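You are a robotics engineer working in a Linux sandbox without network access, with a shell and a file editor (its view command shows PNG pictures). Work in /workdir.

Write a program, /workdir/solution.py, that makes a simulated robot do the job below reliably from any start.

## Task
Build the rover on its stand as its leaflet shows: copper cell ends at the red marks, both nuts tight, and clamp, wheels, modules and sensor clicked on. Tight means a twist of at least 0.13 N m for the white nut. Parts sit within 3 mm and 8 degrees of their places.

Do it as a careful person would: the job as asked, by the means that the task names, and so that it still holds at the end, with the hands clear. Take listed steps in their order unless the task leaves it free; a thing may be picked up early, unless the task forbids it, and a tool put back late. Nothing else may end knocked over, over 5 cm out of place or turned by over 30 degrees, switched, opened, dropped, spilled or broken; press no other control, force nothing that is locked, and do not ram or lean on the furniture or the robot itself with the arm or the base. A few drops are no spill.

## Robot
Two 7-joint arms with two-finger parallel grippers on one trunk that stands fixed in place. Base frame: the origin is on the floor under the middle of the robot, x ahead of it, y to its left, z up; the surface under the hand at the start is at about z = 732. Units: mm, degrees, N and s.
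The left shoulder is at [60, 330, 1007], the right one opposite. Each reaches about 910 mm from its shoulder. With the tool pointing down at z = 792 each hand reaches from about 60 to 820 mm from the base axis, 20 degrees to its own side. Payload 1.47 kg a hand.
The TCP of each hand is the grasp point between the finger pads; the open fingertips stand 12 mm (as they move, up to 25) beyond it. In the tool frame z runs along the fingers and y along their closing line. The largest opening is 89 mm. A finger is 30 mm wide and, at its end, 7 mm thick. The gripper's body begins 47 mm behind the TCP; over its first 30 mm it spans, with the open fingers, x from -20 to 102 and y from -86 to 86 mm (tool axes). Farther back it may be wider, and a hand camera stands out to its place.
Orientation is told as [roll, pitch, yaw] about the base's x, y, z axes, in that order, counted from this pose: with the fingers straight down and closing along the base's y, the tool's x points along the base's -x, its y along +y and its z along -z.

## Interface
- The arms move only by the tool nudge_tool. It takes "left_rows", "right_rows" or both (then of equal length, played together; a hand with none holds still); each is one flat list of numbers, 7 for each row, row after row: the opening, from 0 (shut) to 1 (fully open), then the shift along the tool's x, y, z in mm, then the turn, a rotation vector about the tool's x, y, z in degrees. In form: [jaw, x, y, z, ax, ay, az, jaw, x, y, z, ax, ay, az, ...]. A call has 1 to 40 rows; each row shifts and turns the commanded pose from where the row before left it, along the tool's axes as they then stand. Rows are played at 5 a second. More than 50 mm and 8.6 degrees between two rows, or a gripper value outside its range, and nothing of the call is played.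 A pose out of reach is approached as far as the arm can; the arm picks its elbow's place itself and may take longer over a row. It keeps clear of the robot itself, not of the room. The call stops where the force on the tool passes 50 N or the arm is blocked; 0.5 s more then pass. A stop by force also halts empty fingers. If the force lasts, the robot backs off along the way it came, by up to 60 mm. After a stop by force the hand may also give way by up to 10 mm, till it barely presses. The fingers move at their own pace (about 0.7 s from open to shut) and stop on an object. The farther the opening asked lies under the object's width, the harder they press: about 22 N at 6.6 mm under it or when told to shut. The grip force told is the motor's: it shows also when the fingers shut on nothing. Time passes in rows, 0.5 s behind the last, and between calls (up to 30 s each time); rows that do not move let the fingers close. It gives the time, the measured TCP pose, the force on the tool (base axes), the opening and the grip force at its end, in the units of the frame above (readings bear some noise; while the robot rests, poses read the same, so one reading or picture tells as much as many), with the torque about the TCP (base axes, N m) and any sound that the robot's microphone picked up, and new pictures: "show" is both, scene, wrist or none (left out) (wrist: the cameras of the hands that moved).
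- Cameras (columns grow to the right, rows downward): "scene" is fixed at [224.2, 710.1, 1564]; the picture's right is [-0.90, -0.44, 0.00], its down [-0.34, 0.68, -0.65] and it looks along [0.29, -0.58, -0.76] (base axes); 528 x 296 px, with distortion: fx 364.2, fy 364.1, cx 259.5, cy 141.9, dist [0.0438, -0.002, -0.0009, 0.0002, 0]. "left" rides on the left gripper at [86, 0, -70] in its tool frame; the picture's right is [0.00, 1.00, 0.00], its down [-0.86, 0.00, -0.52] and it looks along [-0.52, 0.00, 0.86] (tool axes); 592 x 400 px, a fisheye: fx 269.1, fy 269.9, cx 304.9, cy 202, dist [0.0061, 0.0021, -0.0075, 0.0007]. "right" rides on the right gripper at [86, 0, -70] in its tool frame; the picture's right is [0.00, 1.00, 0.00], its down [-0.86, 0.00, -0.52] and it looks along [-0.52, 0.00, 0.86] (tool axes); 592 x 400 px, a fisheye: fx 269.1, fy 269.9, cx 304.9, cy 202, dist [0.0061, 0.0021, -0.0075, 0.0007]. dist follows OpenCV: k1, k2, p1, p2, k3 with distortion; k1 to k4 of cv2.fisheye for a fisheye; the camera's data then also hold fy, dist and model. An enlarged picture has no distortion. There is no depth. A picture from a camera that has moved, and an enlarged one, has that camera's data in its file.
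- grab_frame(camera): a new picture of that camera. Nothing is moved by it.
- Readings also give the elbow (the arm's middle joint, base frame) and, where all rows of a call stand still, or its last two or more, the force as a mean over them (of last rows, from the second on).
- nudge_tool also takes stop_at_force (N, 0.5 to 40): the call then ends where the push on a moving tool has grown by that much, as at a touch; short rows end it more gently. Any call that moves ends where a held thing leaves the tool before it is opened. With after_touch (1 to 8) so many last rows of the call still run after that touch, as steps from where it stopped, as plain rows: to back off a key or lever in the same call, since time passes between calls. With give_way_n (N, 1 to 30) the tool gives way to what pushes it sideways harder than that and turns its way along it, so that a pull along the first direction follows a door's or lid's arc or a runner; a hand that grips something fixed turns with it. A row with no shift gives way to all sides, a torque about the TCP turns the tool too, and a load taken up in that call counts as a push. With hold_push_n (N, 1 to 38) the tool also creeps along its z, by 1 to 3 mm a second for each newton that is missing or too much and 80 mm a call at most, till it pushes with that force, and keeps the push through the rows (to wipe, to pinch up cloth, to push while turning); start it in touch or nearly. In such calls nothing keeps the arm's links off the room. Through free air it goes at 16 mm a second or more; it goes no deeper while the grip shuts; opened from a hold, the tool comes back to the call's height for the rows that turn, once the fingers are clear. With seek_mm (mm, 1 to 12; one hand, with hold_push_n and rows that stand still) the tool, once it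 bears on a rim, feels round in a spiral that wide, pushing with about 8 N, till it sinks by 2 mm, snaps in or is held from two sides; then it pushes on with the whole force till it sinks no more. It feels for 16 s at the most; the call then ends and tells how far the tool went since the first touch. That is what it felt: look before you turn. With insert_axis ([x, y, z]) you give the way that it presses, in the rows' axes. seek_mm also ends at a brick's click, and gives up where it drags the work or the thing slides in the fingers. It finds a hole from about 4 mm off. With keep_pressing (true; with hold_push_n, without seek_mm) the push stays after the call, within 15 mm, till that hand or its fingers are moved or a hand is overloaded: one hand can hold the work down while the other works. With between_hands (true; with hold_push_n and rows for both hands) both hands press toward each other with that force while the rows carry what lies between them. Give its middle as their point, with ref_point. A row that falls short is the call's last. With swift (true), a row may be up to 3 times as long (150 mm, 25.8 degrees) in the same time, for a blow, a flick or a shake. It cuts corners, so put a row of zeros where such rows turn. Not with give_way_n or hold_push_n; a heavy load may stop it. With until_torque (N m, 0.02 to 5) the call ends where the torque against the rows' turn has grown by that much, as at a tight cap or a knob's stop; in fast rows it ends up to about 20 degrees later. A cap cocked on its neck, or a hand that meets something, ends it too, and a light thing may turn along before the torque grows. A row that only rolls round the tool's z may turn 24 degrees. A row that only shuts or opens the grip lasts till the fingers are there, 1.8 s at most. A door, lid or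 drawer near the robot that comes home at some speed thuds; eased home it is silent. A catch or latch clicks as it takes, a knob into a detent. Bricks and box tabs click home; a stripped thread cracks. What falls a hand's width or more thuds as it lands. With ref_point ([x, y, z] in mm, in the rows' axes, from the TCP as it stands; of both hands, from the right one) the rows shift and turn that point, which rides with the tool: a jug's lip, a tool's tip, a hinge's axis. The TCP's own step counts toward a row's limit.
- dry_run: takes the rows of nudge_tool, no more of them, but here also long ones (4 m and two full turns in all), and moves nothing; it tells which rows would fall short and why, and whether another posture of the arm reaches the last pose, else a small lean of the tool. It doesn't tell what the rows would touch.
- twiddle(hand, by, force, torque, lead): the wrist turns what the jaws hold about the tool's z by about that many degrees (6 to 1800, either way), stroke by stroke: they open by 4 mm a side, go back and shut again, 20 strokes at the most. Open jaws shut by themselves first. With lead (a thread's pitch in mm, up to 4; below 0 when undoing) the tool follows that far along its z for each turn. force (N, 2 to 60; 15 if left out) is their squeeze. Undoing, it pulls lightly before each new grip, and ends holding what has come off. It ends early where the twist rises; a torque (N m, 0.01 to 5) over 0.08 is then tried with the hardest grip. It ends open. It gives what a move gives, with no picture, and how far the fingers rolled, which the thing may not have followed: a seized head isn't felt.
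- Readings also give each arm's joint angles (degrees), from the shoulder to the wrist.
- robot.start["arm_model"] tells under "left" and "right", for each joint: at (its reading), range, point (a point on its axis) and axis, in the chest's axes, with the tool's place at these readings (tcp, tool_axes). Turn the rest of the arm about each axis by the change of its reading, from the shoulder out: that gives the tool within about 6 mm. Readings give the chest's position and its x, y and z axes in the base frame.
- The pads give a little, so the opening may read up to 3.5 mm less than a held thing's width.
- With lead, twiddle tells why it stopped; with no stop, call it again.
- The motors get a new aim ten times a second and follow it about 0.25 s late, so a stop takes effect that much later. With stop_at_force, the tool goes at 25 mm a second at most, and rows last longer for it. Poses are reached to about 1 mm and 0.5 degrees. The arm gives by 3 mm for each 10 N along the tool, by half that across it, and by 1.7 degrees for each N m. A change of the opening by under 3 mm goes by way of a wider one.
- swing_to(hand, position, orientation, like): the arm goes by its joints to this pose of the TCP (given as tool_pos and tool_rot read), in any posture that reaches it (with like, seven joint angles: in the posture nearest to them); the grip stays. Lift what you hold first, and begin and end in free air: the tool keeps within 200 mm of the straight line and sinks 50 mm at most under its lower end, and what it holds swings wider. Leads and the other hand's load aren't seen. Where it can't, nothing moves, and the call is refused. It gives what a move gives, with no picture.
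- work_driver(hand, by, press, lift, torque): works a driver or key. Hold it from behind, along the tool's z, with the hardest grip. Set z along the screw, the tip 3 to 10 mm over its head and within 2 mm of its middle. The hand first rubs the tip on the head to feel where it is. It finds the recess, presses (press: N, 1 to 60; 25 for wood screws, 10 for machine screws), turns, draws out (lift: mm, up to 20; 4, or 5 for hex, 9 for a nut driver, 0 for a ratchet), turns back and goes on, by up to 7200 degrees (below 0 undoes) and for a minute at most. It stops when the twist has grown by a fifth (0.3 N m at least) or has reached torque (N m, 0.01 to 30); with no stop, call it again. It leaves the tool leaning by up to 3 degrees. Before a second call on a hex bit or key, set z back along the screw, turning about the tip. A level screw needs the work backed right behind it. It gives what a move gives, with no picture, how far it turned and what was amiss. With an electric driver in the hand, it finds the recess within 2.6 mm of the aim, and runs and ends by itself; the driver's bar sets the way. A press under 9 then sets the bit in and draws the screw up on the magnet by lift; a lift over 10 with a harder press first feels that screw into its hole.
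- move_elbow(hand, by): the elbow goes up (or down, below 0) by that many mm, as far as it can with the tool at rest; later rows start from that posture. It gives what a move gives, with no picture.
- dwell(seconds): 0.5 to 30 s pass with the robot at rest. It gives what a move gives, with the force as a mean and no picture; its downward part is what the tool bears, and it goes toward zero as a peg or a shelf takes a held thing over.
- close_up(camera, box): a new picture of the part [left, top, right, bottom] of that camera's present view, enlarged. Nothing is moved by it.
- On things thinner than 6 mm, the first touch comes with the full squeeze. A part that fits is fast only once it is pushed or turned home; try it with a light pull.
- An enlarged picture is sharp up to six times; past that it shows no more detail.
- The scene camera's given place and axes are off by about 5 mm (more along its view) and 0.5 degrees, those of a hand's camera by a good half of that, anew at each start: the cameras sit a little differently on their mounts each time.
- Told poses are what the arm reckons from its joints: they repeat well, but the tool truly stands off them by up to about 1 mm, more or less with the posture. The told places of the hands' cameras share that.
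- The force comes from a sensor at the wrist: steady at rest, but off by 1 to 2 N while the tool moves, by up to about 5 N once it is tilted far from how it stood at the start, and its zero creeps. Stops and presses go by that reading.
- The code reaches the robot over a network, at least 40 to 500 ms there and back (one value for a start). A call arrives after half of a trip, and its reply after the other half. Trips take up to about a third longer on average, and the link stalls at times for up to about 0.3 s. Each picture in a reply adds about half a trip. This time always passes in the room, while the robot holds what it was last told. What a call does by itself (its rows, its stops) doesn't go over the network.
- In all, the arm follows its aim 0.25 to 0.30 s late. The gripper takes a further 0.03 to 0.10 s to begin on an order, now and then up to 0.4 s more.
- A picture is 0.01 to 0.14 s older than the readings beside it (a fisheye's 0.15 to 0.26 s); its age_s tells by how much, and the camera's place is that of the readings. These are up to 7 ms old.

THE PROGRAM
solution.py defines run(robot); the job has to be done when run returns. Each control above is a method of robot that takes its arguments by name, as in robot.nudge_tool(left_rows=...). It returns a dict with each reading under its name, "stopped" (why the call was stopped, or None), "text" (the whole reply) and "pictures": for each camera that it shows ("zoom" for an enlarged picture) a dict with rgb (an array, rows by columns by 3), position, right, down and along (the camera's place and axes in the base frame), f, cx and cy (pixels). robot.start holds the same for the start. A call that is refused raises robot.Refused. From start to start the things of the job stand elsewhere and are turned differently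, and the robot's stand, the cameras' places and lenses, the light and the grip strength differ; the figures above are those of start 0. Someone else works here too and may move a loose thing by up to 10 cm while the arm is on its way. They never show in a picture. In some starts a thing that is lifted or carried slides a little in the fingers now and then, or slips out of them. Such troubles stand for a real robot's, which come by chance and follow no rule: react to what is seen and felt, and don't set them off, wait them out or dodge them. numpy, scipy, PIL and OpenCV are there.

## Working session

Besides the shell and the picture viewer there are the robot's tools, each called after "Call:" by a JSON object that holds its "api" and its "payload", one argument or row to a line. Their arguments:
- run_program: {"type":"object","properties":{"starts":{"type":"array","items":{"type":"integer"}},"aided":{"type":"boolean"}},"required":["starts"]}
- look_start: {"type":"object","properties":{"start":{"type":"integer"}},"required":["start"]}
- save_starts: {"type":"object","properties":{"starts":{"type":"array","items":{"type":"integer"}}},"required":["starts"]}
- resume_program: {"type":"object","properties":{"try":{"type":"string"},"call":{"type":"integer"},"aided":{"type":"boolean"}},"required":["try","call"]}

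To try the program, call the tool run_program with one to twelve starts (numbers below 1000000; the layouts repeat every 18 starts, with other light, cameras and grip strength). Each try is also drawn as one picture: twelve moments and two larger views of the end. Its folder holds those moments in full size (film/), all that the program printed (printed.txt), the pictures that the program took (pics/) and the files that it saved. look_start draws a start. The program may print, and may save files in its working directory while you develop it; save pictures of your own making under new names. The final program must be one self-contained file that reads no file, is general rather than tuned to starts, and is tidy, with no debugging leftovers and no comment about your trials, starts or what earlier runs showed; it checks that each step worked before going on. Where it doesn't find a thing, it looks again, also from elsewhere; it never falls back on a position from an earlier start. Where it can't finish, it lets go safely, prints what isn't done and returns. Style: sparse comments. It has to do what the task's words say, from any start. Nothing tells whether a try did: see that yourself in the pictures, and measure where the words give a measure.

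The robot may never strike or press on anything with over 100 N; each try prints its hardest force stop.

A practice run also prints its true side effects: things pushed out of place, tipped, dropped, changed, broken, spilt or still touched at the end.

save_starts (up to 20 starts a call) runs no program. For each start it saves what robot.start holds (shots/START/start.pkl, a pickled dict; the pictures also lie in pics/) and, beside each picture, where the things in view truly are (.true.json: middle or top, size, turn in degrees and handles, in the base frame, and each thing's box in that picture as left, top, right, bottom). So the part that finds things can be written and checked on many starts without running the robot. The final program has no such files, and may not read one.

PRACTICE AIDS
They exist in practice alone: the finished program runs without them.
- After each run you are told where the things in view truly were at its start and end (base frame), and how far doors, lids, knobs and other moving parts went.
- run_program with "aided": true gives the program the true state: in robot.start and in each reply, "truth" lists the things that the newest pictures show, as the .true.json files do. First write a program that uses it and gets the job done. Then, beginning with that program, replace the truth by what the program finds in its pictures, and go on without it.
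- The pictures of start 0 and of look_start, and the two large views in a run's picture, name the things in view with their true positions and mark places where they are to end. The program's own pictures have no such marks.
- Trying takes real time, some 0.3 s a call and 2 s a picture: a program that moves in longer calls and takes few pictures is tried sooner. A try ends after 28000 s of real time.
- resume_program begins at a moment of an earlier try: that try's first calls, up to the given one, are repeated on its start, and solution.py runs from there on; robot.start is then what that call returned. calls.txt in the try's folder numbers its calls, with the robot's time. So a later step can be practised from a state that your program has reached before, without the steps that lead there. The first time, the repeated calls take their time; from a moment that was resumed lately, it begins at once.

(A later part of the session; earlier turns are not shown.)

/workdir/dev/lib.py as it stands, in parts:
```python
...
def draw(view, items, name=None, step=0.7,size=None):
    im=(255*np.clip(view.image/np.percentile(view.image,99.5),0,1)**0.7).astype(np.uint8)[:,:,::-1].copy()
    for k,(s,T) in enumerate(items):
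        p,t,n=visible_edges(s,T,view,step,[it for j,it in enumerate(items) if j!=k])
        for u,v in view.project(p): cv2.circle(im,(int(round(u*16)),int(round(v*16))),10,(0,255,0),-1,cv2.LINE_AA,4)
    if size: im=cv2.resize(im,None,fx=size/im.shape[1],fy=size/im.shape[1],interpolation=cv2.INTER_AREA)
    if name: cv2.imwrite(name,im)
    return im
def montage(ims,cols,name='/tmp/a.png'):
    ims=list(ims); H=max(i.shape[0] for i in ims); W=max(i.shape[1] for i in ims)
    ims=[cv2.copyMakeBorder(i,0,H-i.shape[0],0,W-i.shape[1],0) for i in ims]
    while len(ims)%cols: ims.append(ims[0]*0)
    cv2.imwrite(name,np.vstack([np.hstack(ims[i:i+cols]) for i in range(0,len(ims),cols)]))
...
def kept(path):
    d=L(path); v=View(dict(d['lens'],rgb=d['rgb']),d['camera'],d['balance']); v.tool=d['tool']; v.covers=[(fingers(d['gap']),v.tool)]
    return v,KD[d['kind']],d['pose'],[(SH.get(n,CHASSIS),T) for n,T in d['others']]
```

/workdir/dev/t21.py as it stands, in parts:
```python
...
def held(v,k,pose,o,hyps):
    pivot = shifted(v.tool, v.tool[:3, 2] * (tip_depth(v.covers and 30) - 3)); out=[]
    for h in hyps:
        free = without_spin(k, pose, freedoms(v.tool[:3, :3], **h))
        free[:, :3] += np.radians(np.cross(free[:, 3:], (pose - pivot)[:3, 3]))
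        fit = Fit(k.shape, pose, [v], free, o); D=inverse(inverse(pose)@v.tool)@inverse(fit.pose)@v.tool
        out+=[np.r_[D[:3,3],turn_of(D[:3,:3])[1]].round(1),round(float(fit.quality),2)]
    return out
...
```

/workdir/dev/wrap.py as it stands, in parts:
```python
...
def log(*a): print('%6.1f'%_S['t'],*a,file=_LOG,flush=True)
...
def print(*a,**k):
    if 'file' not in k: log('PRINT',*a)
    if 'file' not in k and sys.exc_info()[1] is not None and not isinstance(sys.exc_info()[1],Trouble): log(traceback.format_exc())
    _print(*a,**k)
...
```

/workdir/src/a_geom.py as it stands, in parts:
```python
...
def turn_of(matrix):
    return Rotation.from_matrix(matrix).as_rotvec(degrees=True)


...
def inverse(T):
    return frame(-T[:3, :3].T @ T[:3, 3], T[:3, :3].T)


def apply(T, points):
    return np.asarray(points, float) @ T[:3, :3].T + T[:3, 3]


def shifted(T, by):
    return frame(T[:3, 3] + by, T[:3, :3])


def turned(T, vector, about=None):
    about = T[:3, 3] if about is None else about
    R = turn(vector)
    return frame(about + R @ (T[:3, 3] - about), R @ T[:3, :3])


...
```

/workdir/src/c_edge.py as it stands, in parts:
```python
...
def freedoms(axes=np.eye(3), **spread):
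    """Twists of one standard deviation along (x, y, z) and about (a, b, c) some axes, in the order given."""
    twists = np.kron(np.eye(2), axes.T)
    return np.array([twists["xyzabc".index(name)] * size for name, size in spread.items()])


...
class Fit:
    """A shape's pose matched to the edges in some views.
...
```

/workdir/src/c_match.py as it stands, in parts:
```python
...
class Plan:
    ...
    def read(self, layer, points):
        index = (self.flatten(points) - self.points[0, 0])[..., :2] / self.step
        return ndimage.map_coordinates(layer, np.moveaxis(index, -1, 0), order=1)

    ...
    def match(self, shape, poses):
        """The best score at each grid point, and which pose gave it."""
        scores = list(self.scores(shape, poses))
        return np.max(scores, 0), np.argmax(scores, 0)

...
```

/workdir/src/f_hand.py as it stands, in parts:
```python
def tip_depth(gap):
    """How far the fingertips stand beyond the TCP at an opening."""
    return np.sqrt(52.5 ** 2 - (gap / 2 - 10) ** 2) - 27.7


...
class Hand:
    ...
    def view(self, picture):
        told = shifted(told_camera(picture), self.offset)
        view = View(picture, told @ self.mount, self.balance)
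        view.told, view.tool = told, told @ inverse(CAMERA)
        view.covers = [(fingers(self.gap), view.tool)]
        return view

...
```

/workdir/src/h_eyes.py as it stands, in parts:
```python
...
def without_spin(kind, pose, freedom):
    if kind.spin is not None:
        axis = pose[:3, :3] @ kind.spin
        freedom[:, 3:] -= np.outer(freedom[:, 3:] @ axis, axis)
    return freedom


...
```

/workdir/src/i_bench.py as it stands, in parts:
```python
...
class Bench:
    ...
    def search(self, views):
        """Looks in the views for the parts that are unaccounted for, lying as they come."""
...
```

```bash
cd /workdir; grep -E "^ *[0-9.]+ held \[" runs/0{19,20,21,22,25}_start*/log.txt | python3 -c "
import sys,re
import numpy as np
Q=[]
for l in sys.stdin:
    m=re.search(r'held \[(.*?)\] \[(.*?)\]',l)
    d=np.array(m.group(1).split(),float); q=[float(x) for x in m.group(2).split(',')]; Q.append(max(q))
    if max(q)<0.52 or np.abs(d[:3]).max()>2.3 or np.abs(d[3:]).max()>4: print(l.strip()[5:])
print(len(Q),np.percentile(Q,[0,0.5,1,2,5,10,50]))
"
cat > dev/t40.py <<'E'
exec(open('/workdir/dev/lib.py').read())
v,kind,pose,others=kept(sys.argv[1])
res=[]
for sx,sz,b in itertools.product((-4,0,4),(-4,0,4,8),(-24,-16,-8,0,8,16,24)):
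    piv=shifted(v.tool,v.tool[:3,2]*(tip_depth(55)-3))
    P=shifted(turned(pose,v.tool[:3,1]*b,piv[:3,3]),v.tool[:3,0]*sx+v.tool[:3,2]*sz)
    free=without_spin(kind,P,freedoms(v.tool[:3,:3],x=1,z=1,b=2.5,y=.5,a=.7,c=.7))
    f=Fit(kind.shape,P,[v],free,others)
    D=inverse(v.tool)@f.pose; D0=inverse(v.tool)@pose
    res.append((f.quality,apply(D,kind.middle)-apply(D0,kind.middle),turn_of(D[:3,:3]@D0[:3,:3].T),f.pose))
res.sort(key=lambda r:-r[0])
for r in res[:8]: print('%.2f'%r[0],r[1],r[2])
print('middle in tool',apply(inverse(v.tool)@pose,kind.middle),'tip',tip_depth(55))
montage([draw(v,[(kind.shape,pose)]),draw(v,[(kind.shape,res[0][3])])],2)
E
python3 dev/t40.py runs/025_start92/v044.pkl
```

```text
020_start54/log.txt: 443.5 held [-0.07 -0.02 -1.07  0.   -0.61  0.37] [0.4, 0.43] v042
020_start55/log.txt: 471.2 held [-0.27 -0.19 -0.27 -0.   -0.99  0.64] [0.49, 0.49] v043
020_start55/log.txt: 740.8 held [ 0.18 -0.18 -0.67  0.04 -1.51 -0.56] [0.37, 0.37] v084
020_start55/log.txt:1245.9 held [-1.3   0.35  1.02 -0.49  5.07  0.5 ] [0.74, 0.74] v106
020_start56/log.txt: 422.2 held [0. 0. 0. 0. 0. 0.] [0.29, 0.29] v043
020_start56/log.txt: 556.3 held [ 0.23  0.15 -0.22 -0.01 -0.14  0.08] [0.5, 0.5] v059
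020_start56/log.txt: 751.4 held [-0.34  0.52 -3.4  -0.19 -0.1  -0.17] [0.49, 0.59] v095
020_start57/log.txt: 414.6 held [ 0.12 -0.17 -2.92 -0.02  0.47 -0.06] [0.59, 0.72] v042
020_start57/log.txt: 490.2 held [-0.33 -0.25 -1.24 -0.   -0.52  0.38] [0.41, 0.45] v051
020_start58/log.txt: 526.9 held [ 0.18 -0.39 -0.75 -0.   -0.42  0.58] [0.38, 0.4] v049
020_start60/log.txt: 522.9 held [-0.29 -0.27 -1.18 -0.   -0.64  0.09] [0.44, 0.46] v045
020_start62/log.txt: 458.3 held [ 0.   -0.42 -0.34 -0.   -0.45  0.13] [0.42, 0.41] v043
020_start63/log.txt: 414.4 held [-0.09 -0.21 -0.17 -0.   -0.65  0.46] [0.49, 0.5] v045
020_start64/log.txt: 434.2 held [-0.04 -0.46 -0.3  -0.   -0.38  0.25] [0.47, 0.47] v045
020_start64/log.txt: 527.5 held [-1.08 -0.14 -4.19  0.31  2.05 -0.37] [0.61, 0.7] v055
020_start67/log.txt: 509.5 held [ 0.07 -0.02 -0.46 -0.   -0.1  -0.04] [0.44, 0.44] v045
020_start69/log.txt: 463.3 held [-0.07 -0.1  -1.37 -0.   -1.06  0.44] [0.35, 0.4] v043
020_start69/log.txt: 494.5 held [ 0.07  0.08 -0.27 -0.13  0.19  0.03] [0.49, 0.49] v047
021_start70/log.txt: 158.4 held [-0.07 -0.43 -3.08  0.06  5.15 -0.32] [0.46, 0.56] v004
021_start70/log.txt: 223.4 held [ 0.33 -0.17 -2.76  0.04  0.77 -0.13] [0.62, 0.7] v013
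021_start70/log.txt: 531.2 held [-0.28 -0.43 -0.91 -0.   -0.44  0.44] [0.46, 0.48] v046
021_start71/log.txt: 434.7 held [ 0.01 -0.23  0.03 -0.   -0.91  0.16] [0.47, 0.47] v036
021_start72/log.txt: 417.7 held [-0.25 -0.14 -0.41 -0.   -0.73  0.27] [0.47, 0.47] v041
021_start72/log.txt: 700.4 held [ 3.47  0.35  1.17  0.17 -8.41 -1.49] [0.51, 0.69] v089
021_start73/log.txt: 610.0 held [ 0.36 -0.22 -0.29 -0.   -0.64  0.05] [0.47, 0.47] v053
021_start74/log.txt: 437.2 held [-0.13  0.09 -0.56  0.   -0.52 -0.22] [0.41, 0.43] v043
021_start75/log.txt: 424.3 held [-0.11 -0.24 -1.27 -0.   -0.14  0.4 ] [0.41, 0.45] v043
021_start76/log.txt: 680.9 held [ 0.4  -0.18 -0.33 -0.   -1.19  0.01] [0.4, 0.38] v060
021_start77/log.txt: 490.9 held [ 0.25 -0.39 -0.9  -0.   -0.56  0.12] [0.44, 0.46] v041
021_start77/log.txt: 527.0 held [-0.03 -0.22 -0.42 -0.14  0.51 -0.2 ] [0.49, 0.48] v046
022_start78/log.txt: 472.2 held [ 0.11 -0.47 -0.28 -0.   -1.12  0.52] [0.47, 0.47] v045
022_start79/log.txt: 249.8 held [-0.7   0.04 -3.53 -0.18  0.97 -0.23] [0.6, 0.75] v016
022_start79/log.txt: 542.6 held [-0.19  0.04 -1.16  0.   -0.18  0.14] [0.41, 0.45] v049
022_start80/log.txt: 372.6 held [ 0.15 -0.31  0.06 -0.   -0.23  0.34] [0.48, 0.48] v037
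022_start81/log.txt: 490.0 held [-0.29 -0.26 -0.76 -0.   -0.31  0.63] [0.44, 0.45] v046
022_start82/log.txt: 192.1 held [ 3.4   0.38 -7.39 -0.04 -7.18 -0.07] [0.44, 0.66] v008
022_start82/log.txt: 593.8 held [ 0.34 -0.08 -0.19 -0.   -0.73  0.11] [0.48, 0.48] v050
022_start82/log.txt: 628.1 held [ 0.04  0.09 -3.   -0.01 -0.29 -0.13] [0.6, 0.61] v054
022_start83/log.txt: 438.6 held [ 0.39 -0.15 -0.7  -0.   -0.69  0.17] [0.4, 0.42] v038
022_start84/log.txt: 563.5 held [ 0.48  0.02 -0.8   0.   -0.93 -0.05] [0.44, 0.45] v053
022_start85/log.txt: 170.2 held [ 0.59  0.05 -4.48  0.05 -0.48 -0.03] [0.49, 0.6] v009
022_start85/log.txt: 448.9 held [-0.07 -0.26 -0.85 -0.   -0.36  0.17] [0.35, 0.37] v045
022_start85/log.txt:1592.9 held [-0.21  0.37  1.84  0.27  3.25  1.42] [0.44, 0.45] v181
022_start86/log.txt: 505.9 held [ 0.62 -0.32 -2.39 -0.   -1.03  0.2 ] [0.43, 0.51] v045
022_start86/log.txt: 730.8 held [-0.57 -0.19 -1.02 -0.83  2.   -0.17] [0.36, 0.4] v084
022_start87/log.txt: 664.1 held [ 0.01 -0.39 -0.74 -0.   -0.4   0.42] [0.47, 0.47] v060
022_start89/log.txt: 134.5 held [ 0.95 -0.2  -2.91 -0.21  0.    0.17] [0.72, 0.79] v004
022_start89/log.txt: 388.1 held [-0.13 -0.21 -0.08 -0.   -0.91  0.18] [0.4, 0.4] v036
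025_start100/log.txt: 351.0 held [ 0.61  0.06 -5.47 -0.   -2.03 -0.25] [0.33, 0.81] v031
025_start100/log.txt: 521.5 held [ 0.03 -0.11 -0.85 -0.   -0.92 -0.  ] [0.51, 0.51] v050
025_start83/log.txt: 443.3 held [ 0.19 -0.29 -0.71 -0.   -0.67  0.11] [0.44, 0.47] v038
025_start90/log.txt: 410.1 held [ 0.16 -0.14  0.03 -0.   -0.82  0.48] [0.43, 0.43] v042
025_start91/log.txt: 370.9 held [-0.21  0.05 -5.38  1.28  0.49 -0.38] [0.4, 0.61] v034
025_start91/log.txt: 450.3 held [ 0.   -0.16 -1.16 -0.   -0.34  0.09] [0.42, 0.46] v043
025_start91/log.txt: 665.7 held [ 0.8   0.69  0.15  0.84 -3.29 -0.02] [0.42, 0.43] v084
025_start92/log.txt: 426.1 held [-2.93  0.11 -1.49  0.    5.08 -0.23] [0.39, 0.4] v044
025_start92/log.txt: 604.5 held [ 0.43 -0.11 -0.85 -0.   -0.61 -0.12] [0.39, 0.44] v062
025_start92/log.txt: 620.0 held [ 0.41 -0.09 -0.41  0.   -0.63  0.05] [0.44, 0.44] v064
025_start92/log.txt: 635.4 held [ 0.28  0.08 -0.23 -0.   -0.16 -0.04] [0.41, 0.41] v066
025_start92/log.txt: 797.1 held [-0.06  0.19 -0.1   0.   -0.1  -0.25] [0.44, 0.44] v084
025_start92/log.txt: 814.4 held [ 0.01 -0.03  0.01 -0.    0.   -0.23] [0.44, 0.43] v086
025_start92/log.txt: 830.9 held [ 0.03 -0.03 -0.07  0.   -0.08 -0.13] [0.45, 0.44] v088
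025_start92/log.txt:1008.9 held [ 0.22  0.04 -0.67  0.   -1.    0.36] [0.39, 0.42] v106
025_start92/log.txt:1026.1 held [ 0.12 -0.18 -0.26  0.   -0.71  0.43] [0.41, 0.43] v108
025_start92/log.txt:1043.5 held [-0.   -0.17 -0.14 -0.   -0.63  0.21] [0.43, 0.44] v110
025_start92/log.txt:1204.0 held [-0.11 -0.1  -0.71 -0.   -1.12  0.22] [0.37, 0.4] v126
025_start92/log.txt:1220.7 held [ 0.09 -0.13 -0.24 -0.   -0.19 -0.06] [0.44, 0.44] v128
025_start92/log.txt:1236.1 held [-0.11  0.03  0.03  0.01  0.34  0.22] [0.47, 0.47] v130
025_start92/log.txt:1301.8 held [-0.13  0.06 -8.04  0.    1.77 -0.37] [0.25, 0.44] v137
025_start93/log.txt: 419.5 held [-0.35 -0.23 -1.17 -0.   -0.41  0.44] [0.4, 0.44] v043
025_start94/log.txt: 529.2 held [-0.08  0.13 -1.11  0.   -0.31  0.22] [0.4, 0.43] v052
025_start95/log.txt: 489.4 held [ 0.06 -0.35 -0.49 -0.   -0.57  0.19] [0.49, 0.5] v042
025_start96/log.txt: 448.6 held [ 0.01 -0.37 -0.38 -0.   -0.84  0.63] [0.42, 0.42] v045
025_start97/log.txt: 524.5 held [-0.11 -0.19 -0.76 -0.   -0.3   0.33] [0.49, 0.5] v049
025_start98/log.txt: 468.5 held [-0.07 -0.23 -0.65 -0.   -0.28  0.23] [0.45, 0.46] v047
025_start99/log.txt: 459.7 held [ 0.12  0.07 -0.62  0.   -0.51  0.4 ] [0.44, 0.45] v046
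1066 [0.29   0.4    0.4165 0.44   0.49   0.58   0.74  ]
0.46 [-0.08  0.08  6.29] [-0.    1.24 -0.01]
0.44 [2.02 0.01 5.06] [0.   2.93 0.01]
0.44 [-0.94  0.13  7.12] [-0.02  1.56 -0.28]
0.44 [ 2.89 -0.08  4.33] [-0.    3.25 -0.07]
0.43 [1.08 0.02 5.23] [-0.   -0.21  0.42]
0.42 [ 1.35 -0.01  4.66] [ 0.01 -1.59 -0.12]
0.42 [-0.18  0.11  6.23] [ 0.   -0.05 -0.18]
0.41 [2.23 0.   2.48] [ 0.   -2.85 -0.26]
middle in tool [ 6.14  0.   14.67] tip 21.79747468305833
```

View /tmp/a.png

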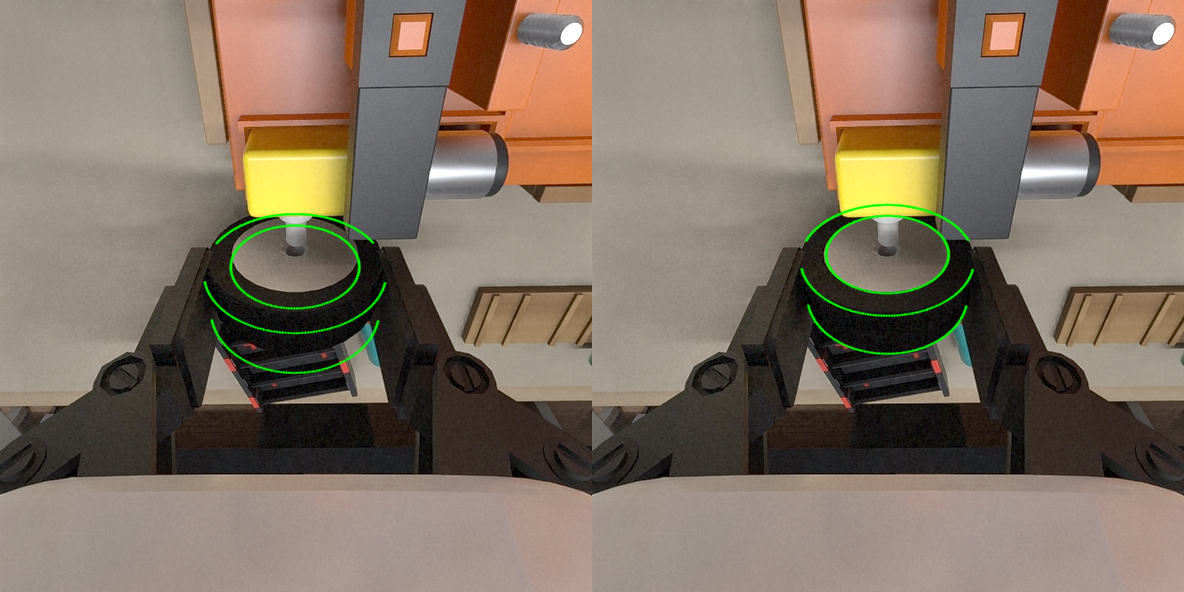

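```bash
cd /workdir; python3 - <<'E'
import glob,re
for f in sorted(glob.glob('runs/0[12][0-9]_start*/log.txt')):
    if int(f[5:8])<15 or '025_start92' in f: continue
    L=open(f).read().split('\n'); job=''
    for i,l in enumerate(L):
        if '=====' in l: job=l.split('=====')[1].split('#')[0].strip()
        if ('PUSHED' in l or 'NOT HOME' in l):
            j=i
            while 'lined' not in L[j]: j-=1
            blk=L[j:i+1]
            if any('hold_=16' in b for b in blk) or 'NOT HOME' in l or (job.endswith('wheel') and any('seek' in b for b in blk)):
                print(f[5:16],job)
                for b in blk: print('    ',re.sub(r'stopped in row.*|the \w+ tool went since the first touch|gap [\d.]+|nudge','',b[7:])[:120])
        if 'pop' in l: print(f,l[:150])
E
```

```text
015_start8/ cell 4
     lined [-0.19 -0.15 -0.73 -0.2  -0.06  0.06] 1 goal [602.06 -97.89 803.37]
        #289  stop_=5 [603.2 -97.3 798.9] F [ 0.1 -0.4  0.8]  | 
        #290  hold_=9 seek_=3 [601.8 -98.4 795.5] F [-2.8 -2.3  8.8]  | : [-0.8, -0.6, -2.3]
     NOT HOME [ 1.26 -0.28  2.33 -0.16 -0.1   1.24]
016_start22 right wheel
     lined [-0.78  0.33  0.08 -0.28  0.06 -0.19] 1 goal [423.22 120.9  785.24]
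        #321  stop_=5 [437.1 120.9 784.7] F [-0.3 -0.4 -0.1]  | 
        #322  hold_=8 [450.  122.1 784.6] F [-6.5  2.   1.6]  | 
        #323  hold_=16 [451.4 122.4 784.4] F [-15.6   5.8   9.4]  | 
        #324  hold_=25 [452.2 123.4 784.4] F [-25.8   8.2  12.9]  | 
     NOT HOME [-2.31 15.52 -0.47 -1.84  0.21 -1.71]
016_start22 right wheel
     lined [-0.29  0.11 -0.07 -0.17  0.12  0.21] 2 goal [423.44 121.04 785.49]
        #331  stop_=5 [437.3 121.  785.5] F [ 0.1 -0.4  0.2]  | 
        #332  hold_=8 [450.6 121.6 785. ] F [-8.   2.2  3.8]  | 
        #333  hold_=16 [451.8 122.4 785.3] F [-16.9   5.2   7.7]  | 
        #334  hold_=25 [452.9 122.8 785. ] F [-27.2   8.5  14.1]  | 
     NOT HOME [-1.42 15.91 -0.12 -1.58 -0.09 -1.81]
016_start22 right wheel
     lined [-0.6  -0.38  0.05 -0.28 -0.26 -0.23] 1 goal [423.85 121.15 785.81]
        #340  stop_=5 [438.4 121.7 785. ] F [-0.3 -0.4 -0.3]  | 
        #341  hold_=8 [451.3 122.  785. ] F [-6.8  1.8  3.7]  | 
        #342  hold_=16 [452.7 122.8 784.8] F [-16.1   4.4   8. ]  | 
        #343  hold_=25 [454.4 124.1 784.7] F [-26.5   7.9  13.2]  | 
     NOT HOME [-2.8  17.04 -0.64 -1.75  0.04 -2.06]
016_start22 right wheel
     lined [-0.39  0.22  0.31  0.03 -0.02  0.05] 3 goal [422.82 116.66 784.31]
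        #444  stop_=5 [436.7 117.2 784.4] F [-0.3 -0.7  0. ]  | 
        #445  hold_=8 [451.2 117.2 784.2] F [-5.1  1.5  2.5]  | 
        #446  hold_=16 [452.4 117.9 784. ] F [-15.6   4.7   8.6]  | 
        #447  hold_=25 [453.6 119.  784. ] F [-25.5   8.1  13.9]  | 
     NOT HOME [-2.1  17.22  0.01 -1.32 -0.02 -1.45]
016_start22 right wheel
     lined [-0.11  0.14  0.12  0.12  0.09  0.12] 1 goal [422.7  116.62 784.35]
        #453  stop_=5 [436.  116.5 784.5] F [-0.3 -0.1  0.1]  | 
        #454  hold_=8 [451.3 116.7 784.3] F [-3.5  0.5  1.3]  | 
        #455  hold_=16 [453.  118.1 784.4] F [-15.6   4.8   8.8]  | 
        #456  hold_=25 [454.3 119.3 784.3] F [-25.6   8.4  14.1]  | 
     NOT HOME [-2.27 18.14  0.09 -1.11 -0.02 -1.52]
016_start22 right wheel
     lined [-0.8   0.4  -0.25 -0.38  0.07  0.03] 1 goal [422.54 116.58 784.44]
        #462  stop_=5 [436.4 116.7 783.9] F [-0.6 -0.3 -0.1]  | 
        #463  hold_=8 [451.3 116.4 784. ] F [-1.7  0.2 -0.2]  | 
        #464  hold_=16 [454.3 118.7 783.7] F [-16.9   5.4   7.9]  | 
        #465  hold_=25 [456.5 120.9 783.6] F [-25.6  10.4  11.1]  | 
     NOT HOME [-3.78 20.55 -0.24 -1.42  0.88 -1.14]
016_start22 right wheel
     lined [ 0.06 -0.26 -0.37 -0.07 -0.44  0.05] 3 goal [423.8  116.89 785.21]
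        #489  stop_=5 [439.1 116.6 784.2] F [-0.7 -0.1  0.1]  | 
        #490  hold_=8 [452.8 116.8 784.2] F [-3.8  1.   2. ]  | 
        #491  hold_=16 [455.  118.4 784.3] F [-16.6   4.8   8.6]  | 
        #492  hold_=25 [456.9 120.  784.2] F [-26.2   8.6  11.4]  | 
     NOT HOME [-2.55 19.38 -0.52 -2.03  0.5  -1.07]
016_start22 right wheel
     lined [-0.3   0.31 -0.36 -0.08 -0.12 -0.27] 1 goal [424.18 116.92 785.63]
        #498  stop_=5 [438.4 116.2 785.3] F [-0.7  0.2  0.4]  | 
        #499  hold_=8 [452.9 116.8 784.6] F [-2.3  0.7  0.6]  | 
        #500  hold_=16 [455.2 117.3 784.7] F [-14.1   4.5   5.1]  | 
        #501  hold_=25 [457.1 119.5 784.7] F [-24.3   9.7  10.7]  | 
     NOT HOME [-2.28 19.64 -0.62 -1.61  0.51 -0.95]
016_start22 right wheel
     lined [-0.13 -0.17 -0.3  -0.19 -0.03 -0.09] 1 goal [424.32 117.08 785.77]
        #507  stop_=5 [438.6 117.7 785. ] F [-0.6 -0.2  0.1]  | 
        #508  hold_=8 [453.6 117.5 784.5] F [-2.5  0.5  0. ]  | 
        #509  hold_=16 [457.  119.7 784.6] F [-17.3   6.7   6.4]  | 
        #510  hold_=25 [457.4 119.9 784.6] F [-24.9   8.7  10.4]  | 
     NOT HOME [-2.26 19.46 -0.79 -1.52  0.71 -0.84]
016_start22 right wheel
     lined [ 0.79  0.36 -0.29 -0.18  0.22  0.36] 2 goal [422.54 120.5  786.1 ]
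        #533  stop_=5 [437.1 120.8 786.6] F [-0.4 -0.4  0.2]  | 
        #534  hold_=8 [452.9 121.  786.2] F [-0.7 -0.2  0.7]  | 
        #535  hold_=16 [455.2 121.9 786. ] F [-15.4   4.5   9.2]  | 
        #536  hold_=25 [456.5 122.9 786.2] F [-25.2   8.1  15. ]  | 
     NOT HOME [-1.82 20.34  0.2  -1.58  0.1  -1.66]
016_start22 right wheel
     lined [-0.16  0.28 -0.64 -0.07 -0.04  0.35] 3 goal [422.29 120.52 786.28]
        #544  stop_=5 [435.5 121.  785.9] F [-0.5 -0.3  0.2]  | 
        #545  hold_=8 [452.6 121.5 786.7] F [-0.4 -0.2  0.5]  | 
        #546  hold_=16 [456.5 121.4 786.2] F [-16.2   3.7   9.6]  | 
        #547  hold_=25 [457.2 121.1 785.9] F [-24.3   4.5  12.9]  | 
     NOT HOME [-0.39 21.46  0.06 -1.63  0.29 -0.96]
016_start22 right wheel
     lined [ 0.5  -0.18  0.24  0.43 -0.04  0.06] 3 goal [421.82 120.43 786.21]
        #555  stop_=5 [436.5 121.  785.1] F [-0.5 -0.4  0. ]  | 
        #556  hold_=8 [451.9 121.2 784.7] F [-0.5  0.1  0.3]  | 
        #557  hold_=16 [456.5 121.2 785. ] F [-16.6   3.6   9. ]  | 
        #558  hold_=25 [458. 121. 785.] F [-25.4   4.5  13.9]  | 
     NOT HOME [-0.03 22.7  -0.72 -1.65  0.08 -0.74]
016_start22 right wheel
     lined [-0.11  0.03 -0.07 -0.07 -0.04  0.14] 1 goal [423.56 112.83 783.6 ]
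        #620  stop_=5 [437.4 112.8 783.7] F [-0.5 -0.2 -0.2]  | 
        #621  hold_=8 [452.5 112.9 783.4] F [-3.3  0.4  1.3]  | 
        #622  hold_=16 [454.7 114.2 783.6] F [-15.7   4.7   7.1]  | 
        #623  hold_=25 [455.7 114.6 783.4] F [-26.    8.8  12.5]  | 
     NOT HOME [-1.48 18.43  0.38 -1.14  0.19 -1.45]
016_start22 right wheel
     lined [-0.71 -0.28 -0.15  0.02  0.04 -0.23] 1 goal [423.33 112.68 783.82]
        #629  stop_=5 [437.2 113.  783. ] F [-0.6 -0.3  0.2]  | 
        #630  hold_=8 [451.8 113.2 782.9] F [-1.4 -0.2 -0.1]  | 
        #631  hold_=16 [455.1 115.  782.8] F [-16.7   6.    8.1]  | 
        #632  hold_=25 [456.  115.7 783. ] F [-26.1   9.3  11.1]  | 
     NOT HOME [-2.28 18.84 -0.03 -1.56  0.39 -1.18]
016_start22 right wheel
     lined [-0.01  0.27 -0.27  0.02  0.12 -0.2 ] 1 goal [423.17 112.67 783.86]
        #638  stop_=5 [436.3 112.8 783.2] F [-0.6  0.1 -0.2]  | 
        #639  hold_=8 [452.2 112.9 783.5] F [-1.9  0.9  0.4]  | 
        #640  hold_=16 [455.2 114.6 782.9] F [-16.3   5.7   4.9]  | 
        #641  hold_=25 [455.9 115.1 783.1] F [-26.1   9.1  10.5]  | 
     NOT HOME [-2.02 19.24 -0.12 -1.38  0.39 -1.31]
018_start48 right wheel
     lined [-0.58  0.35  0.34  0.04 -0.31 -0.18] 2 goal [423.58 121.05 785.56]
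        #264  stop_=5 [432.8 120.8 784.6] F [-0.2  0.3  0.2]  | 
        #265  hold_=9 seek_=3 [441.9 121.5 786.3] F [-2.   0.6  0. ]  | : [8.6, 0.3, 2.2] / heard: snap / 
     PUSHED [-1.2   5.2   1.51 -1.5   0.78 -1.04]
020_start57 left wheel
     lined [-0.33 -0.27  0.18  0.02  0.19  0.01] 1 goal [576.07  70.05 784.24]
        #182  stop_=5 [568.7  71.1 784.7] F [1.4 1.9 1.7]  | 
        #183  hold_=9 seek_=3 [559.5  72.1 786.6] F [2.2 0.  0.6]  | : [-8.5, 1.1, 0.9] / heard: snap / 
     PUSHED [-1.57 -4.3   3.18  1.6  -0.3   1.59]
021_start70 right wheel
     lined [ 0.53 -0.05  0.51 -0.47 -0.12 -0.43] 3 goal [424.59 169.64 786.48]
        #239  stop_=5 [433.  170.4 785.7] F [0.  0.3 0.3]  | 
        #240  hold_=9 seek_=3 [441.  170.2 786.7] F [-1.6  0.7  0.6]  | : [0.7, 0.1, 1.0] / heard: snap / 
        #241  hold_=8 [441.5 170.3 786.8] F [-7.6  1.8  3.8]  | 
     PUSHED [-1.04  4.58  0.67 -1.11  0.69 -0.57]
021_start71 cell 4
     lined [ 0.59  0.08 -0.28  0.37  0.    0.14] 3 goal [ 499.93 -101.41  805.88]
        #295  stop_=5 [ 499.6 -100.9  800. ] F [0.  0.5 1.1]  | 
        #296  hold_=9 seek_=3 [499.9 -97.3 798.8] F [ 0.7 -0.3  1.4]  | : [-0.2, 4.0, -1.0] / 
     NOT HOME [-3.02 -0.24  4.08  0.22 -1.07  0.17]
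025_start10 right wheel
     lined [-0.19 -0.39  0.25 -0.28 -0.09 -0.08] 2 goal [475.55  71.72 784.78]
        #247  stop_=5 [484.3  71.3 785.5] F [0.  0.2 0. ]  | 
        #248  hold_=9 seek_=3 [492.4  71.4 786.6] F [-1.1 -0.2  0.2]  | : [1.1, 0.3, 1.0] / heard: snap / 
        #249  hold_=8 [492.8  71.4 786.7] F [-8.7  2.2  4. ]  | 
     PUSHED [-0.55  3.29  1.04 -1.19  0.29 -1.02]
025_start91 left wheel
     lined [ 0.15  0.52  0.69 -0.11 -0.48  0.01] 3 goal [676.12  20.33 784.28]
        #170  stop_=5 [669.1  21.1 784.5] F [0.5 1.  0.2]  | 
        #171  hold_=9 seek_=3 [660.1  22.1 786. ] F [ 1.4  0.1 -0.6]  | : [-8.3, 0.9, 0.6] / heard: snap / 
        #172  hold_=8 [659.5  22.6 786.3] F [ 7.8 -2.3 -2.3]  | 
     PUSHED [-2.28 -3.2   2.99  2.21  0.14  1.99]
```

```bash
cd /workdir; nproc; cat > dev/t41.py <<'E'
exec(open('/workdir/dev/lib.py').read())
import re, multiprocessing as mp
cases=[]
for f in sorted(glob.glob('runs/02[0125]_start*/log.txt')):
    Ls=open(f).read().split('\n')
    for i,l in enumerate(Ls):
        m=re.match(r' *[\d.]+ held \[.*\] (v\d+)',l)
        if m:
            nxt=[x for x in Ls[i+1:i+9] if 'PUSHED' in x or 'NOT HOME' in x or 'PICK' in x or ' held ' in x][:1]
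            res=re.search(r'\[(.*?)\]',nxt[0]).group(1) if nxt and ('PUSHED' in nxt[0] or 'NOT HOME' in nxt[0]) else ''
            cases.append((f[:-7]+m.group(1)+'.pkl',res))
H=[(0,dict(x=0.5,z=0.6,b=2.5)),(2,dict(x=0.6,z=2.5,b=6)),(0,dict(x=0.3,z=0.6,b=1.5)),(3,dict(x=0.3,z=0.8,b=1.5)),(6.5,dict(x=0.3,z=0.8,b=1.5)),(4,dict(x=0.3,z=2,b=1.5))]
def one(c):
    try: view,kind,pose,others=kept(c[0])
    except Exception: return None
    gap=L(c[0])['gap']; pivot=shifted(view.tool,view.tool[:3,2]*(tip_depth(gap)-3)); out=[]
    for slide,spread in H:
        free=without_spin(kind,pose,freedoms(view.tool[:3,:3],**spread,y=0.5,a=0.7,c=0.7))
        free[:,:3]+=np.radians(np.cross(free[:,3:],(pose-pivot)[:3,3]))
        fit=Fit(kind.shape,shifted(pose,slide*view.tool[:3,2]),[view],free,others)
        A=inverse(view.tool)@fit.pose; B=inverse(view.tool)@pose
        out.append((fit.quality,*(apply(A,kind.middle)-apply(B,kind.middle)),*turn_of(A[:3,:3]@B[:3,:3].T)))
    return c,kind.name,np.array(out)
with mp.Pool(4) as p: R=[r for r in p.map(one,cases,8) if r]
pickle.dump(R,open('/tmp/held.pkl','wb')); print(len(R))
E
time python3 dev/t41.py
```

```text
2
1033
real	2m5.812s
user	4m4.019s
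sys	0m3.038s
```

```bash
cd /workdir; python3 - <<'E'
import pickle,numpy as np
np.set_printoptions(precision=1,suppress=True,linewidth=220)
R=pickle.load(open('/tmp/held.pkl','rb'))
for (p,res),k,o in R:
    old=1 if o[1,0]>o[0,0]+0.06 else 0
    best=o[:,0].argmax()
    d=o[best,1:]-o[old,1:]
    if (np.linalg.norm(d[:3])>1.2 or abs(d[4])>2.5) and o[best,0]>o[old,0]+0.015:
        print(p[5:-4].replace('_start','_'),k,'old',old,'|',' | '.join('%.2f %s'%(x[0],x[[1,3,5]]) for x in o[[0,1,2,3,4,5]]),'=>',res.split()[2:3])
E
```

```text
020_58/v082 cell old 0 | 0.54 [ 0.4 -0.2 -0. ] | 0.55 [ 0.7 -0.8  0. ] | 0.53 [ 0.2 -0.2 -0. ] | 0.72 [-0.2  1.2 -0. ] | 0.46 [0.2 7.4 0. ] | 0.53 [0.1 0.2 0. ] => ['0.98']
020_59/v025 deck old 0 | 0.58 [-0.2  0.2  0.5] | 0.59 [-0.3  0.3  0.5] | 0.74 [ 0.5 -0.9  0.6] | 0.58 [-0.4  0.4  0.2] | 0.27 [0.1 6.5 1.8] | 0.58 [-0.2  0.2  0.6] => []
020_63/v064 cell old 0 | 0.69 [-0.1 -0.7 -0. ] | 0.69 [ 0.2 -1.  -0. ] | 0.69 [-0.1 -0.7 -0. ] | 0.78 [-0.2  0.8  0. ] | 0.39 [0.2 7.2 0. ] | 0.69 [-0.  -0.8  0. ] => ['0.99']
020_63/v119 sensor old 0 | 0.71 [0.9 2.1 1.2] | 0.60 [0.2 3.2 4.6] | 0.72 [0.4 2.5 1.2] | 0.76 [-0.1  3.1  1.7] | 0.73 [-0.2  3.5  2.5] | 0.76 [-0.1  3.1  1.7] => ['1.25']
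020_69/v070 cell old 0 | 0.62 [ 0.5  0.  -0. ] | 0.63 [ 0.7 -0.   0. ] | 0.61 [ 0.3  0.3 -0. ] | 0.70 [-0.3  1.6 -0. ] | 0.32 [0.2 6.5 0. ] | 0.61 [ 0.1  0.9 -0. ] => ['0.36']
020_69/v084 deck old 0 | 0.55 [-0.1  0.3 -0.4] | 0.58 [-0.8  1.5 -0.2] | 0.56 [-0.1  0.3 -0.3] | 0.59 [-0.6  1.4 -0.6] | 0.33 [ 0.1  3.7 -0.4] | 0.59 [-0.6  1.4 -0.5] => []
021_72/v070 cell old 0 | 0.65 [-0.3 -1.4  0. ] | 0.70 [ 0.4 -2.1 -0. ] | 0.65 [-0.1 -1.5 -0. ] | 0.77 [-0.6  0.2 -0. ] | 0.29 [ 0.   6.3 -0. ] | 0.68 [ 0.1 -1.8 -0. ] => ['1.16']
021_73/v065 cell old 0 | 0.74 [ 0.2 -0.7  0. ] | 0.77 [ 0.8 -1.2  0. ] | 0.74 [ 0.1 -0.5  0. ] | 0.81 [-0.5  0.6  0. ] | 0.47 [-0.1  5.1  0. ] | 0.74 [ 0.2 -0.6 -0. ] => ['-0.09']
022_81/v081 cell old 0 | 0.70 [ 0.7 -0.6 -0. ] | 0.75 [ 1.3 -1.3  0. ] | 0.66 [ 0.4 -0.3  0. ] | 0.76 [-0.4  1.1  0. ] | 0.24 [ 0.3  6.8 -0. ] | 0.66 [ 0.3 -0.3  0. ] => ['0.86']
022_84/v073 cell old 0 | 0.66 [ 0.6 -0.4  0. ] | 0.67 [ 0.9 -0.6 -0. ] | 0.66 [ 0.3 -0.2 -0. ] | 0.73 [-0.4  1.3  0. ] | 0.31 [0.2 7.3 0. ] | 0.64 [0.2 0.2 0. ] => []
022_86/v084 deck old 0 | 0.36 [-0.3  1.  -2. ] | 0.40 [ 1.  -2.6 -0.6] | 0.35 [-0.2  0.9 -1.9] | 0.36 [-0.2  2.1  0.4] | 0.24 [-0.3  4.8  2.1] | 0.36 [-0.2  2.   0.4] => ['-0.14']
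022_89/v064 cell old 0 | 0.65 [ 0.6 -0.8 -0. ] | 0.70 [ 1.2 -1.4  0. ] | 0.62 [ 0.3 -0.5 -0. ] | 0.71 [-0.3  0.9  0. ] | 0.35 [ 0.   6.7 -0. ] | 0.62 [ 0.3 -0.5 -0. ] => ['0.4']
025_100/v069 cell old 0 | 0.69 [ 0.5 -0.3  0. ] | 0.70 [ 0.8 -0.7  0. ] | 0.66 [ 0.3 -0.1 -0. ] | 0.80 [-0.4  1.   0. ] | 0.34 [0.1 6.6 0. ] | 0.68 [ 0.2  0.1 -0. ] => ['-0.38']
025_83/v078 cell old 0 | 0.62 [ 0.4 -0.4 -0. ] | 0.62 [ 1.4 -1.9 -0. ] | 0.58 [ 0.2 -0.3 -0. ] | 0.75 [-0.3  0.8 -0. ] | 0.41 [ 0.1  6.4 -0. ] | 0.59 [ 0.2 -0.3 -0. ] => ['1.13']
025_91/v084 deck old 0 | 0.42 [ 0.8 -0.   3.3] | 0.43 [-0.4  2.3  1. ] | 0.48 [0.3 0.1 0.2] | 0.41 [-0.3  2.5  0.5] | 0.33 [-0.5  3.9 -0.6] | 0.41 [-0.2  2.5  0.7] => ['-1.84']
025_92/v044 wheel old 0 | 0.39 [ 1.5  2.2 -5.1] | 0.41 [ 0.3  5.7 -0.6] | 0.24 [-0.4 -1.   1.7] | 0.38 [ 0.3  5.3 -1.1] | 0.43 [-0.   6.1  0.2] | 0.42 [ 0.1  5.9 -0.3] => ['-4.01']
025_95/v062 cell old 0 | 0.74 [ 0.1 -0.9 -0. ] | 0.77 [ 0.6 -1.5  0. ] | 0.74 [ 0.1 -0.9  0. ] | 0.79 [-0.5  0.2  0. ] | 0.32 [0.1 6.4 0. ] | 0.75 [ 0.2 -1.   0. ] => ['-0.37']
```

```bash
cd /workdir; python3 - <<'E'
import pickle,numpy as np
np.set_printoptions(precision=1,suppress=True,linewidth=220)
R=pickle.load(open('/tmp/held.pkl','rb'))
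for name,pen in (('A',[0,.05,9,.015,.015,9]),('B',[9,.04,0,.015,.015,9])):
  n=0; print(name)
  for (p,res),k,o in R:
    old=1 if o[1,0]>o[0,0]+0.06 else 0
    new=(o[:,0]-pen).argmax()
    d=o[new,1:]-o[old,1:]
    if (np.linalg.norm(d[:3])>0.9 or abs(d[4])>2):
        n+=1
        if not(k=='cell' and new==3 and o[new,0]>o[old,0]+.03): print(p[5:-4].replace('_start','_'),k,old,'->',new,'|',' | '.join('%.2f %s'%(x[0],x[[1,3,5]]) for x in o[[old,new]]),'=>',res)
  print(n)
E
```

```text
A
020_60/v045 wheel 0 -> 3 | 0.44 [0.5 1.1 0.6] | 0.47 [-0.2  1.8  1.5] =>  0.27  3.27  0.1  -0.23  0.36 -0.5 
020_63/v119 sensor 0 -> 3 | 0.71 [0.9 2.1 1.2] | 0.76 [-0.1  3.1  1.7] => -0.55  0.36  1.25  0.14 -0.25  0.02
020_69/v043 wheel 0 -> 3 | 0.35 [0.4 1.2 1.1] | 0.42 [-0.2  1.9  1.7] => -0.7   3.81  0.36 -0.35  0.24 -0.53
020_69/v084 deck 0 -> 3 | 0.55 [-0.1  0.3 -0.4] | 0.59 [-0.6  1.4 -0.6] => 
021_71/v071 cell 0 -> 1 | 0.73 [ 0.4 -1.  -0. ] | 0.79 [ 1.1 -1.7  0. ] => 
021_74/v043 wheel 0 -> 3 | 0.41 [0.3 0.5 0.5] | 0.45 [-0.2  1.3  1.7] => -0.49  3.16  0.29 -0.5   0.4  -0.13
021_77/v076 cell 0 -> 3 | 0.76 [ 0.  0. -0.] | 0.78 [-0.5  0.9  0. ] => 
022_81/v087 deck 0 -> 3 | 0.60 [ 0.5 -0.6  0.5] | 0.66 [-0.2  0.2 -0.1] =>  1.18  1.3   0.95  0.19 -0.02  0.04
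022_88/v083 cell 0 -> 3 | 0.81 [ 0.3  0.4 -0. ] | 0.82 [-0.3  1.3  0. ] => -0.08 -0.39 -0.1  -0.23 -0.17  0.22
022_89/v077 deck 0 -> 3 | 0.55 [ 0.6 -0.9 -0. ] | 0.61 [ 0.  -0.1 -0.3] => -0.05  1.07  0.86  0.32  0.05  0.06
025_90/v078 cell 0 -> 3 | 0.74 [-0.  -0.4  0. ] | 0.77 [-0.6  0.5  0. ] =>  0.45  0.04  0.09 -0.14 -0.17 -0.18
025_92/v044 wheel 0 -> 4 | 0.39 [ 1.5  2.2 -5.1] | 0.43 [-0.   6.1  0.2] => -0.65 -3.52 -4.01 -1.3   1.93 -0.43
025_92/v137 wheel 1 -> 3 | 0.46 [-0.6  8.2 -1.8] | 0.46 [ 0.7  6.2 -3.1] => 
025_96/v079 cell 0 -> 3 | 0.62 [ 0.7 -0.4  0. ] | 0.64 [-0.2  0.9 -0. ] =>  0.23 -0.28  0.89 -0.21  0.12  0.31
25
B
020_59/v025 deck 0 -> 2 | 0.58 [-0.2  0.2  0.5] | 0.74 [ 0.5 -0.9  0.6] => 
020_60/v045 wheel 0 -> 3 | 0.44 [0.5 1.1 0.6] | 0.47 [-0.2  1.8  1.5] =>  0.27  3.27  0.1  -0.23  0.36 -0.5 
020_60/v057 cell 0 -> 3 | 0.68 [ 0.5 -0.4  0. ] | 0.68 [-0.2  0.7  0. ] =>  0.43 -0.13 -0.34 -0.07 -0.05 -0.03
020_63/v119 sensor 0 -> 3 | 0.71 [0.9 2.1 1.2] | 0.76 [-0.1  3.1  1.7] => -0.55  0.36  1.25  0.14 -0.25  0.02
020_69/v043 wheel 0 -> 3 | 0.35 [0.4 1.2 1.1] | 0.42 [-0.2  1.9  1.7] => -0.7   3.81  0.36 -0.35  0.24 -0.53
020_69/v084 deck 0 -> 3 | 0.55 [-0.1  0.3 -0.4] | 0.59 [-0.6  1.4 -0.6] => 
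021_71/v071 cell 0 -> 1 | 0.73 [ 0.4 -1.  -0. ] | 0.79 [ 1.1 -1.7  0. ] => 
021_74/v043 wheel 0 -> 3 | 0.41 [0.3 0.5 0.5] | 0.45 [-0.2  1.3  1.7] => -0.49  3.16  0.29 -0.5   0.4  -0.13
021_75/v077 cell 0 -> 1 | 0.67 [ 0.5 -0.6  0. ] | 0.71 [ 1.1 -1.3 -0. ] => 
021_77/v076 cell 0 -> 3 | 0.76 [ 0.  0. -0.] | 0.78 [-0.5  0.9  0. ] => 
022_81/v087 deck 0 -> 3 | 0.60 [ 0.5 -0.6  0.5] | 0.66 [-0.2  0.2 -0.1] =>  1.18  1.3   0.95  0.19 -0.02  0.04
022_86/v084 deck 0 -> 1 | 0.36 [-0.3  1.  -2. ] | 0.40 [ 1.  -2.6 -0.6] =>  0.03  0.65 -0.14 -0.37 -0.39  0.01
022_88/v083 cell 0 -> 3 | 0.81 [ 0.3  0.4 -0. ] | 0.82 [-0.3  1.3  0. ] => -0.08 -0.39 -0.1  -0.23 -0.17  0.22
022_89/v077 deck 0 -> 3 | 0.55 [ 0.6 -0.9 -0. ] | 0.61 [ 0.  -0.1 -0.3] => -0.05  1.07  0.86  0.32  0.05  0.06
025_90/v078 cell 0 -> 3 | 0.74 [-0.  -0.4  0. ] | 0.77 [-0.6  0.5  0. ] =>  0.45  0.04  0.09 -0.14 -0.17 -0.18
025_91/v084 deck 0 -> 2 | 0.42 [ 0.8 -0.   3.3] | 0.48 [0.3 0.1 0.2] => -0.64  0.48 -1.84  0.66 -0.04 -0.19
025_92/v044 wheel 0 -> 4 | 0.39 [ 1.5  2.2 -5.1] | 0.43 [-0.   6.1  0.2] => -0.65 -3.52 -4.01 -1.3   1.93 -0.43
025_92/v137 wheel 1 -> 3 | 0.46 [-0.6  8.2 -1.8] | 0.46 [ 0.7  6.2 -3.1] => 
025_96/v079 cell 0 -> 3 | 0.62 [ 0.7 -0.4  0. ] | 0.64 [-0.2  0.9 -0. ] =>  0.23 -0.28  0.89 -0.21  0.12  0.31
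30
```

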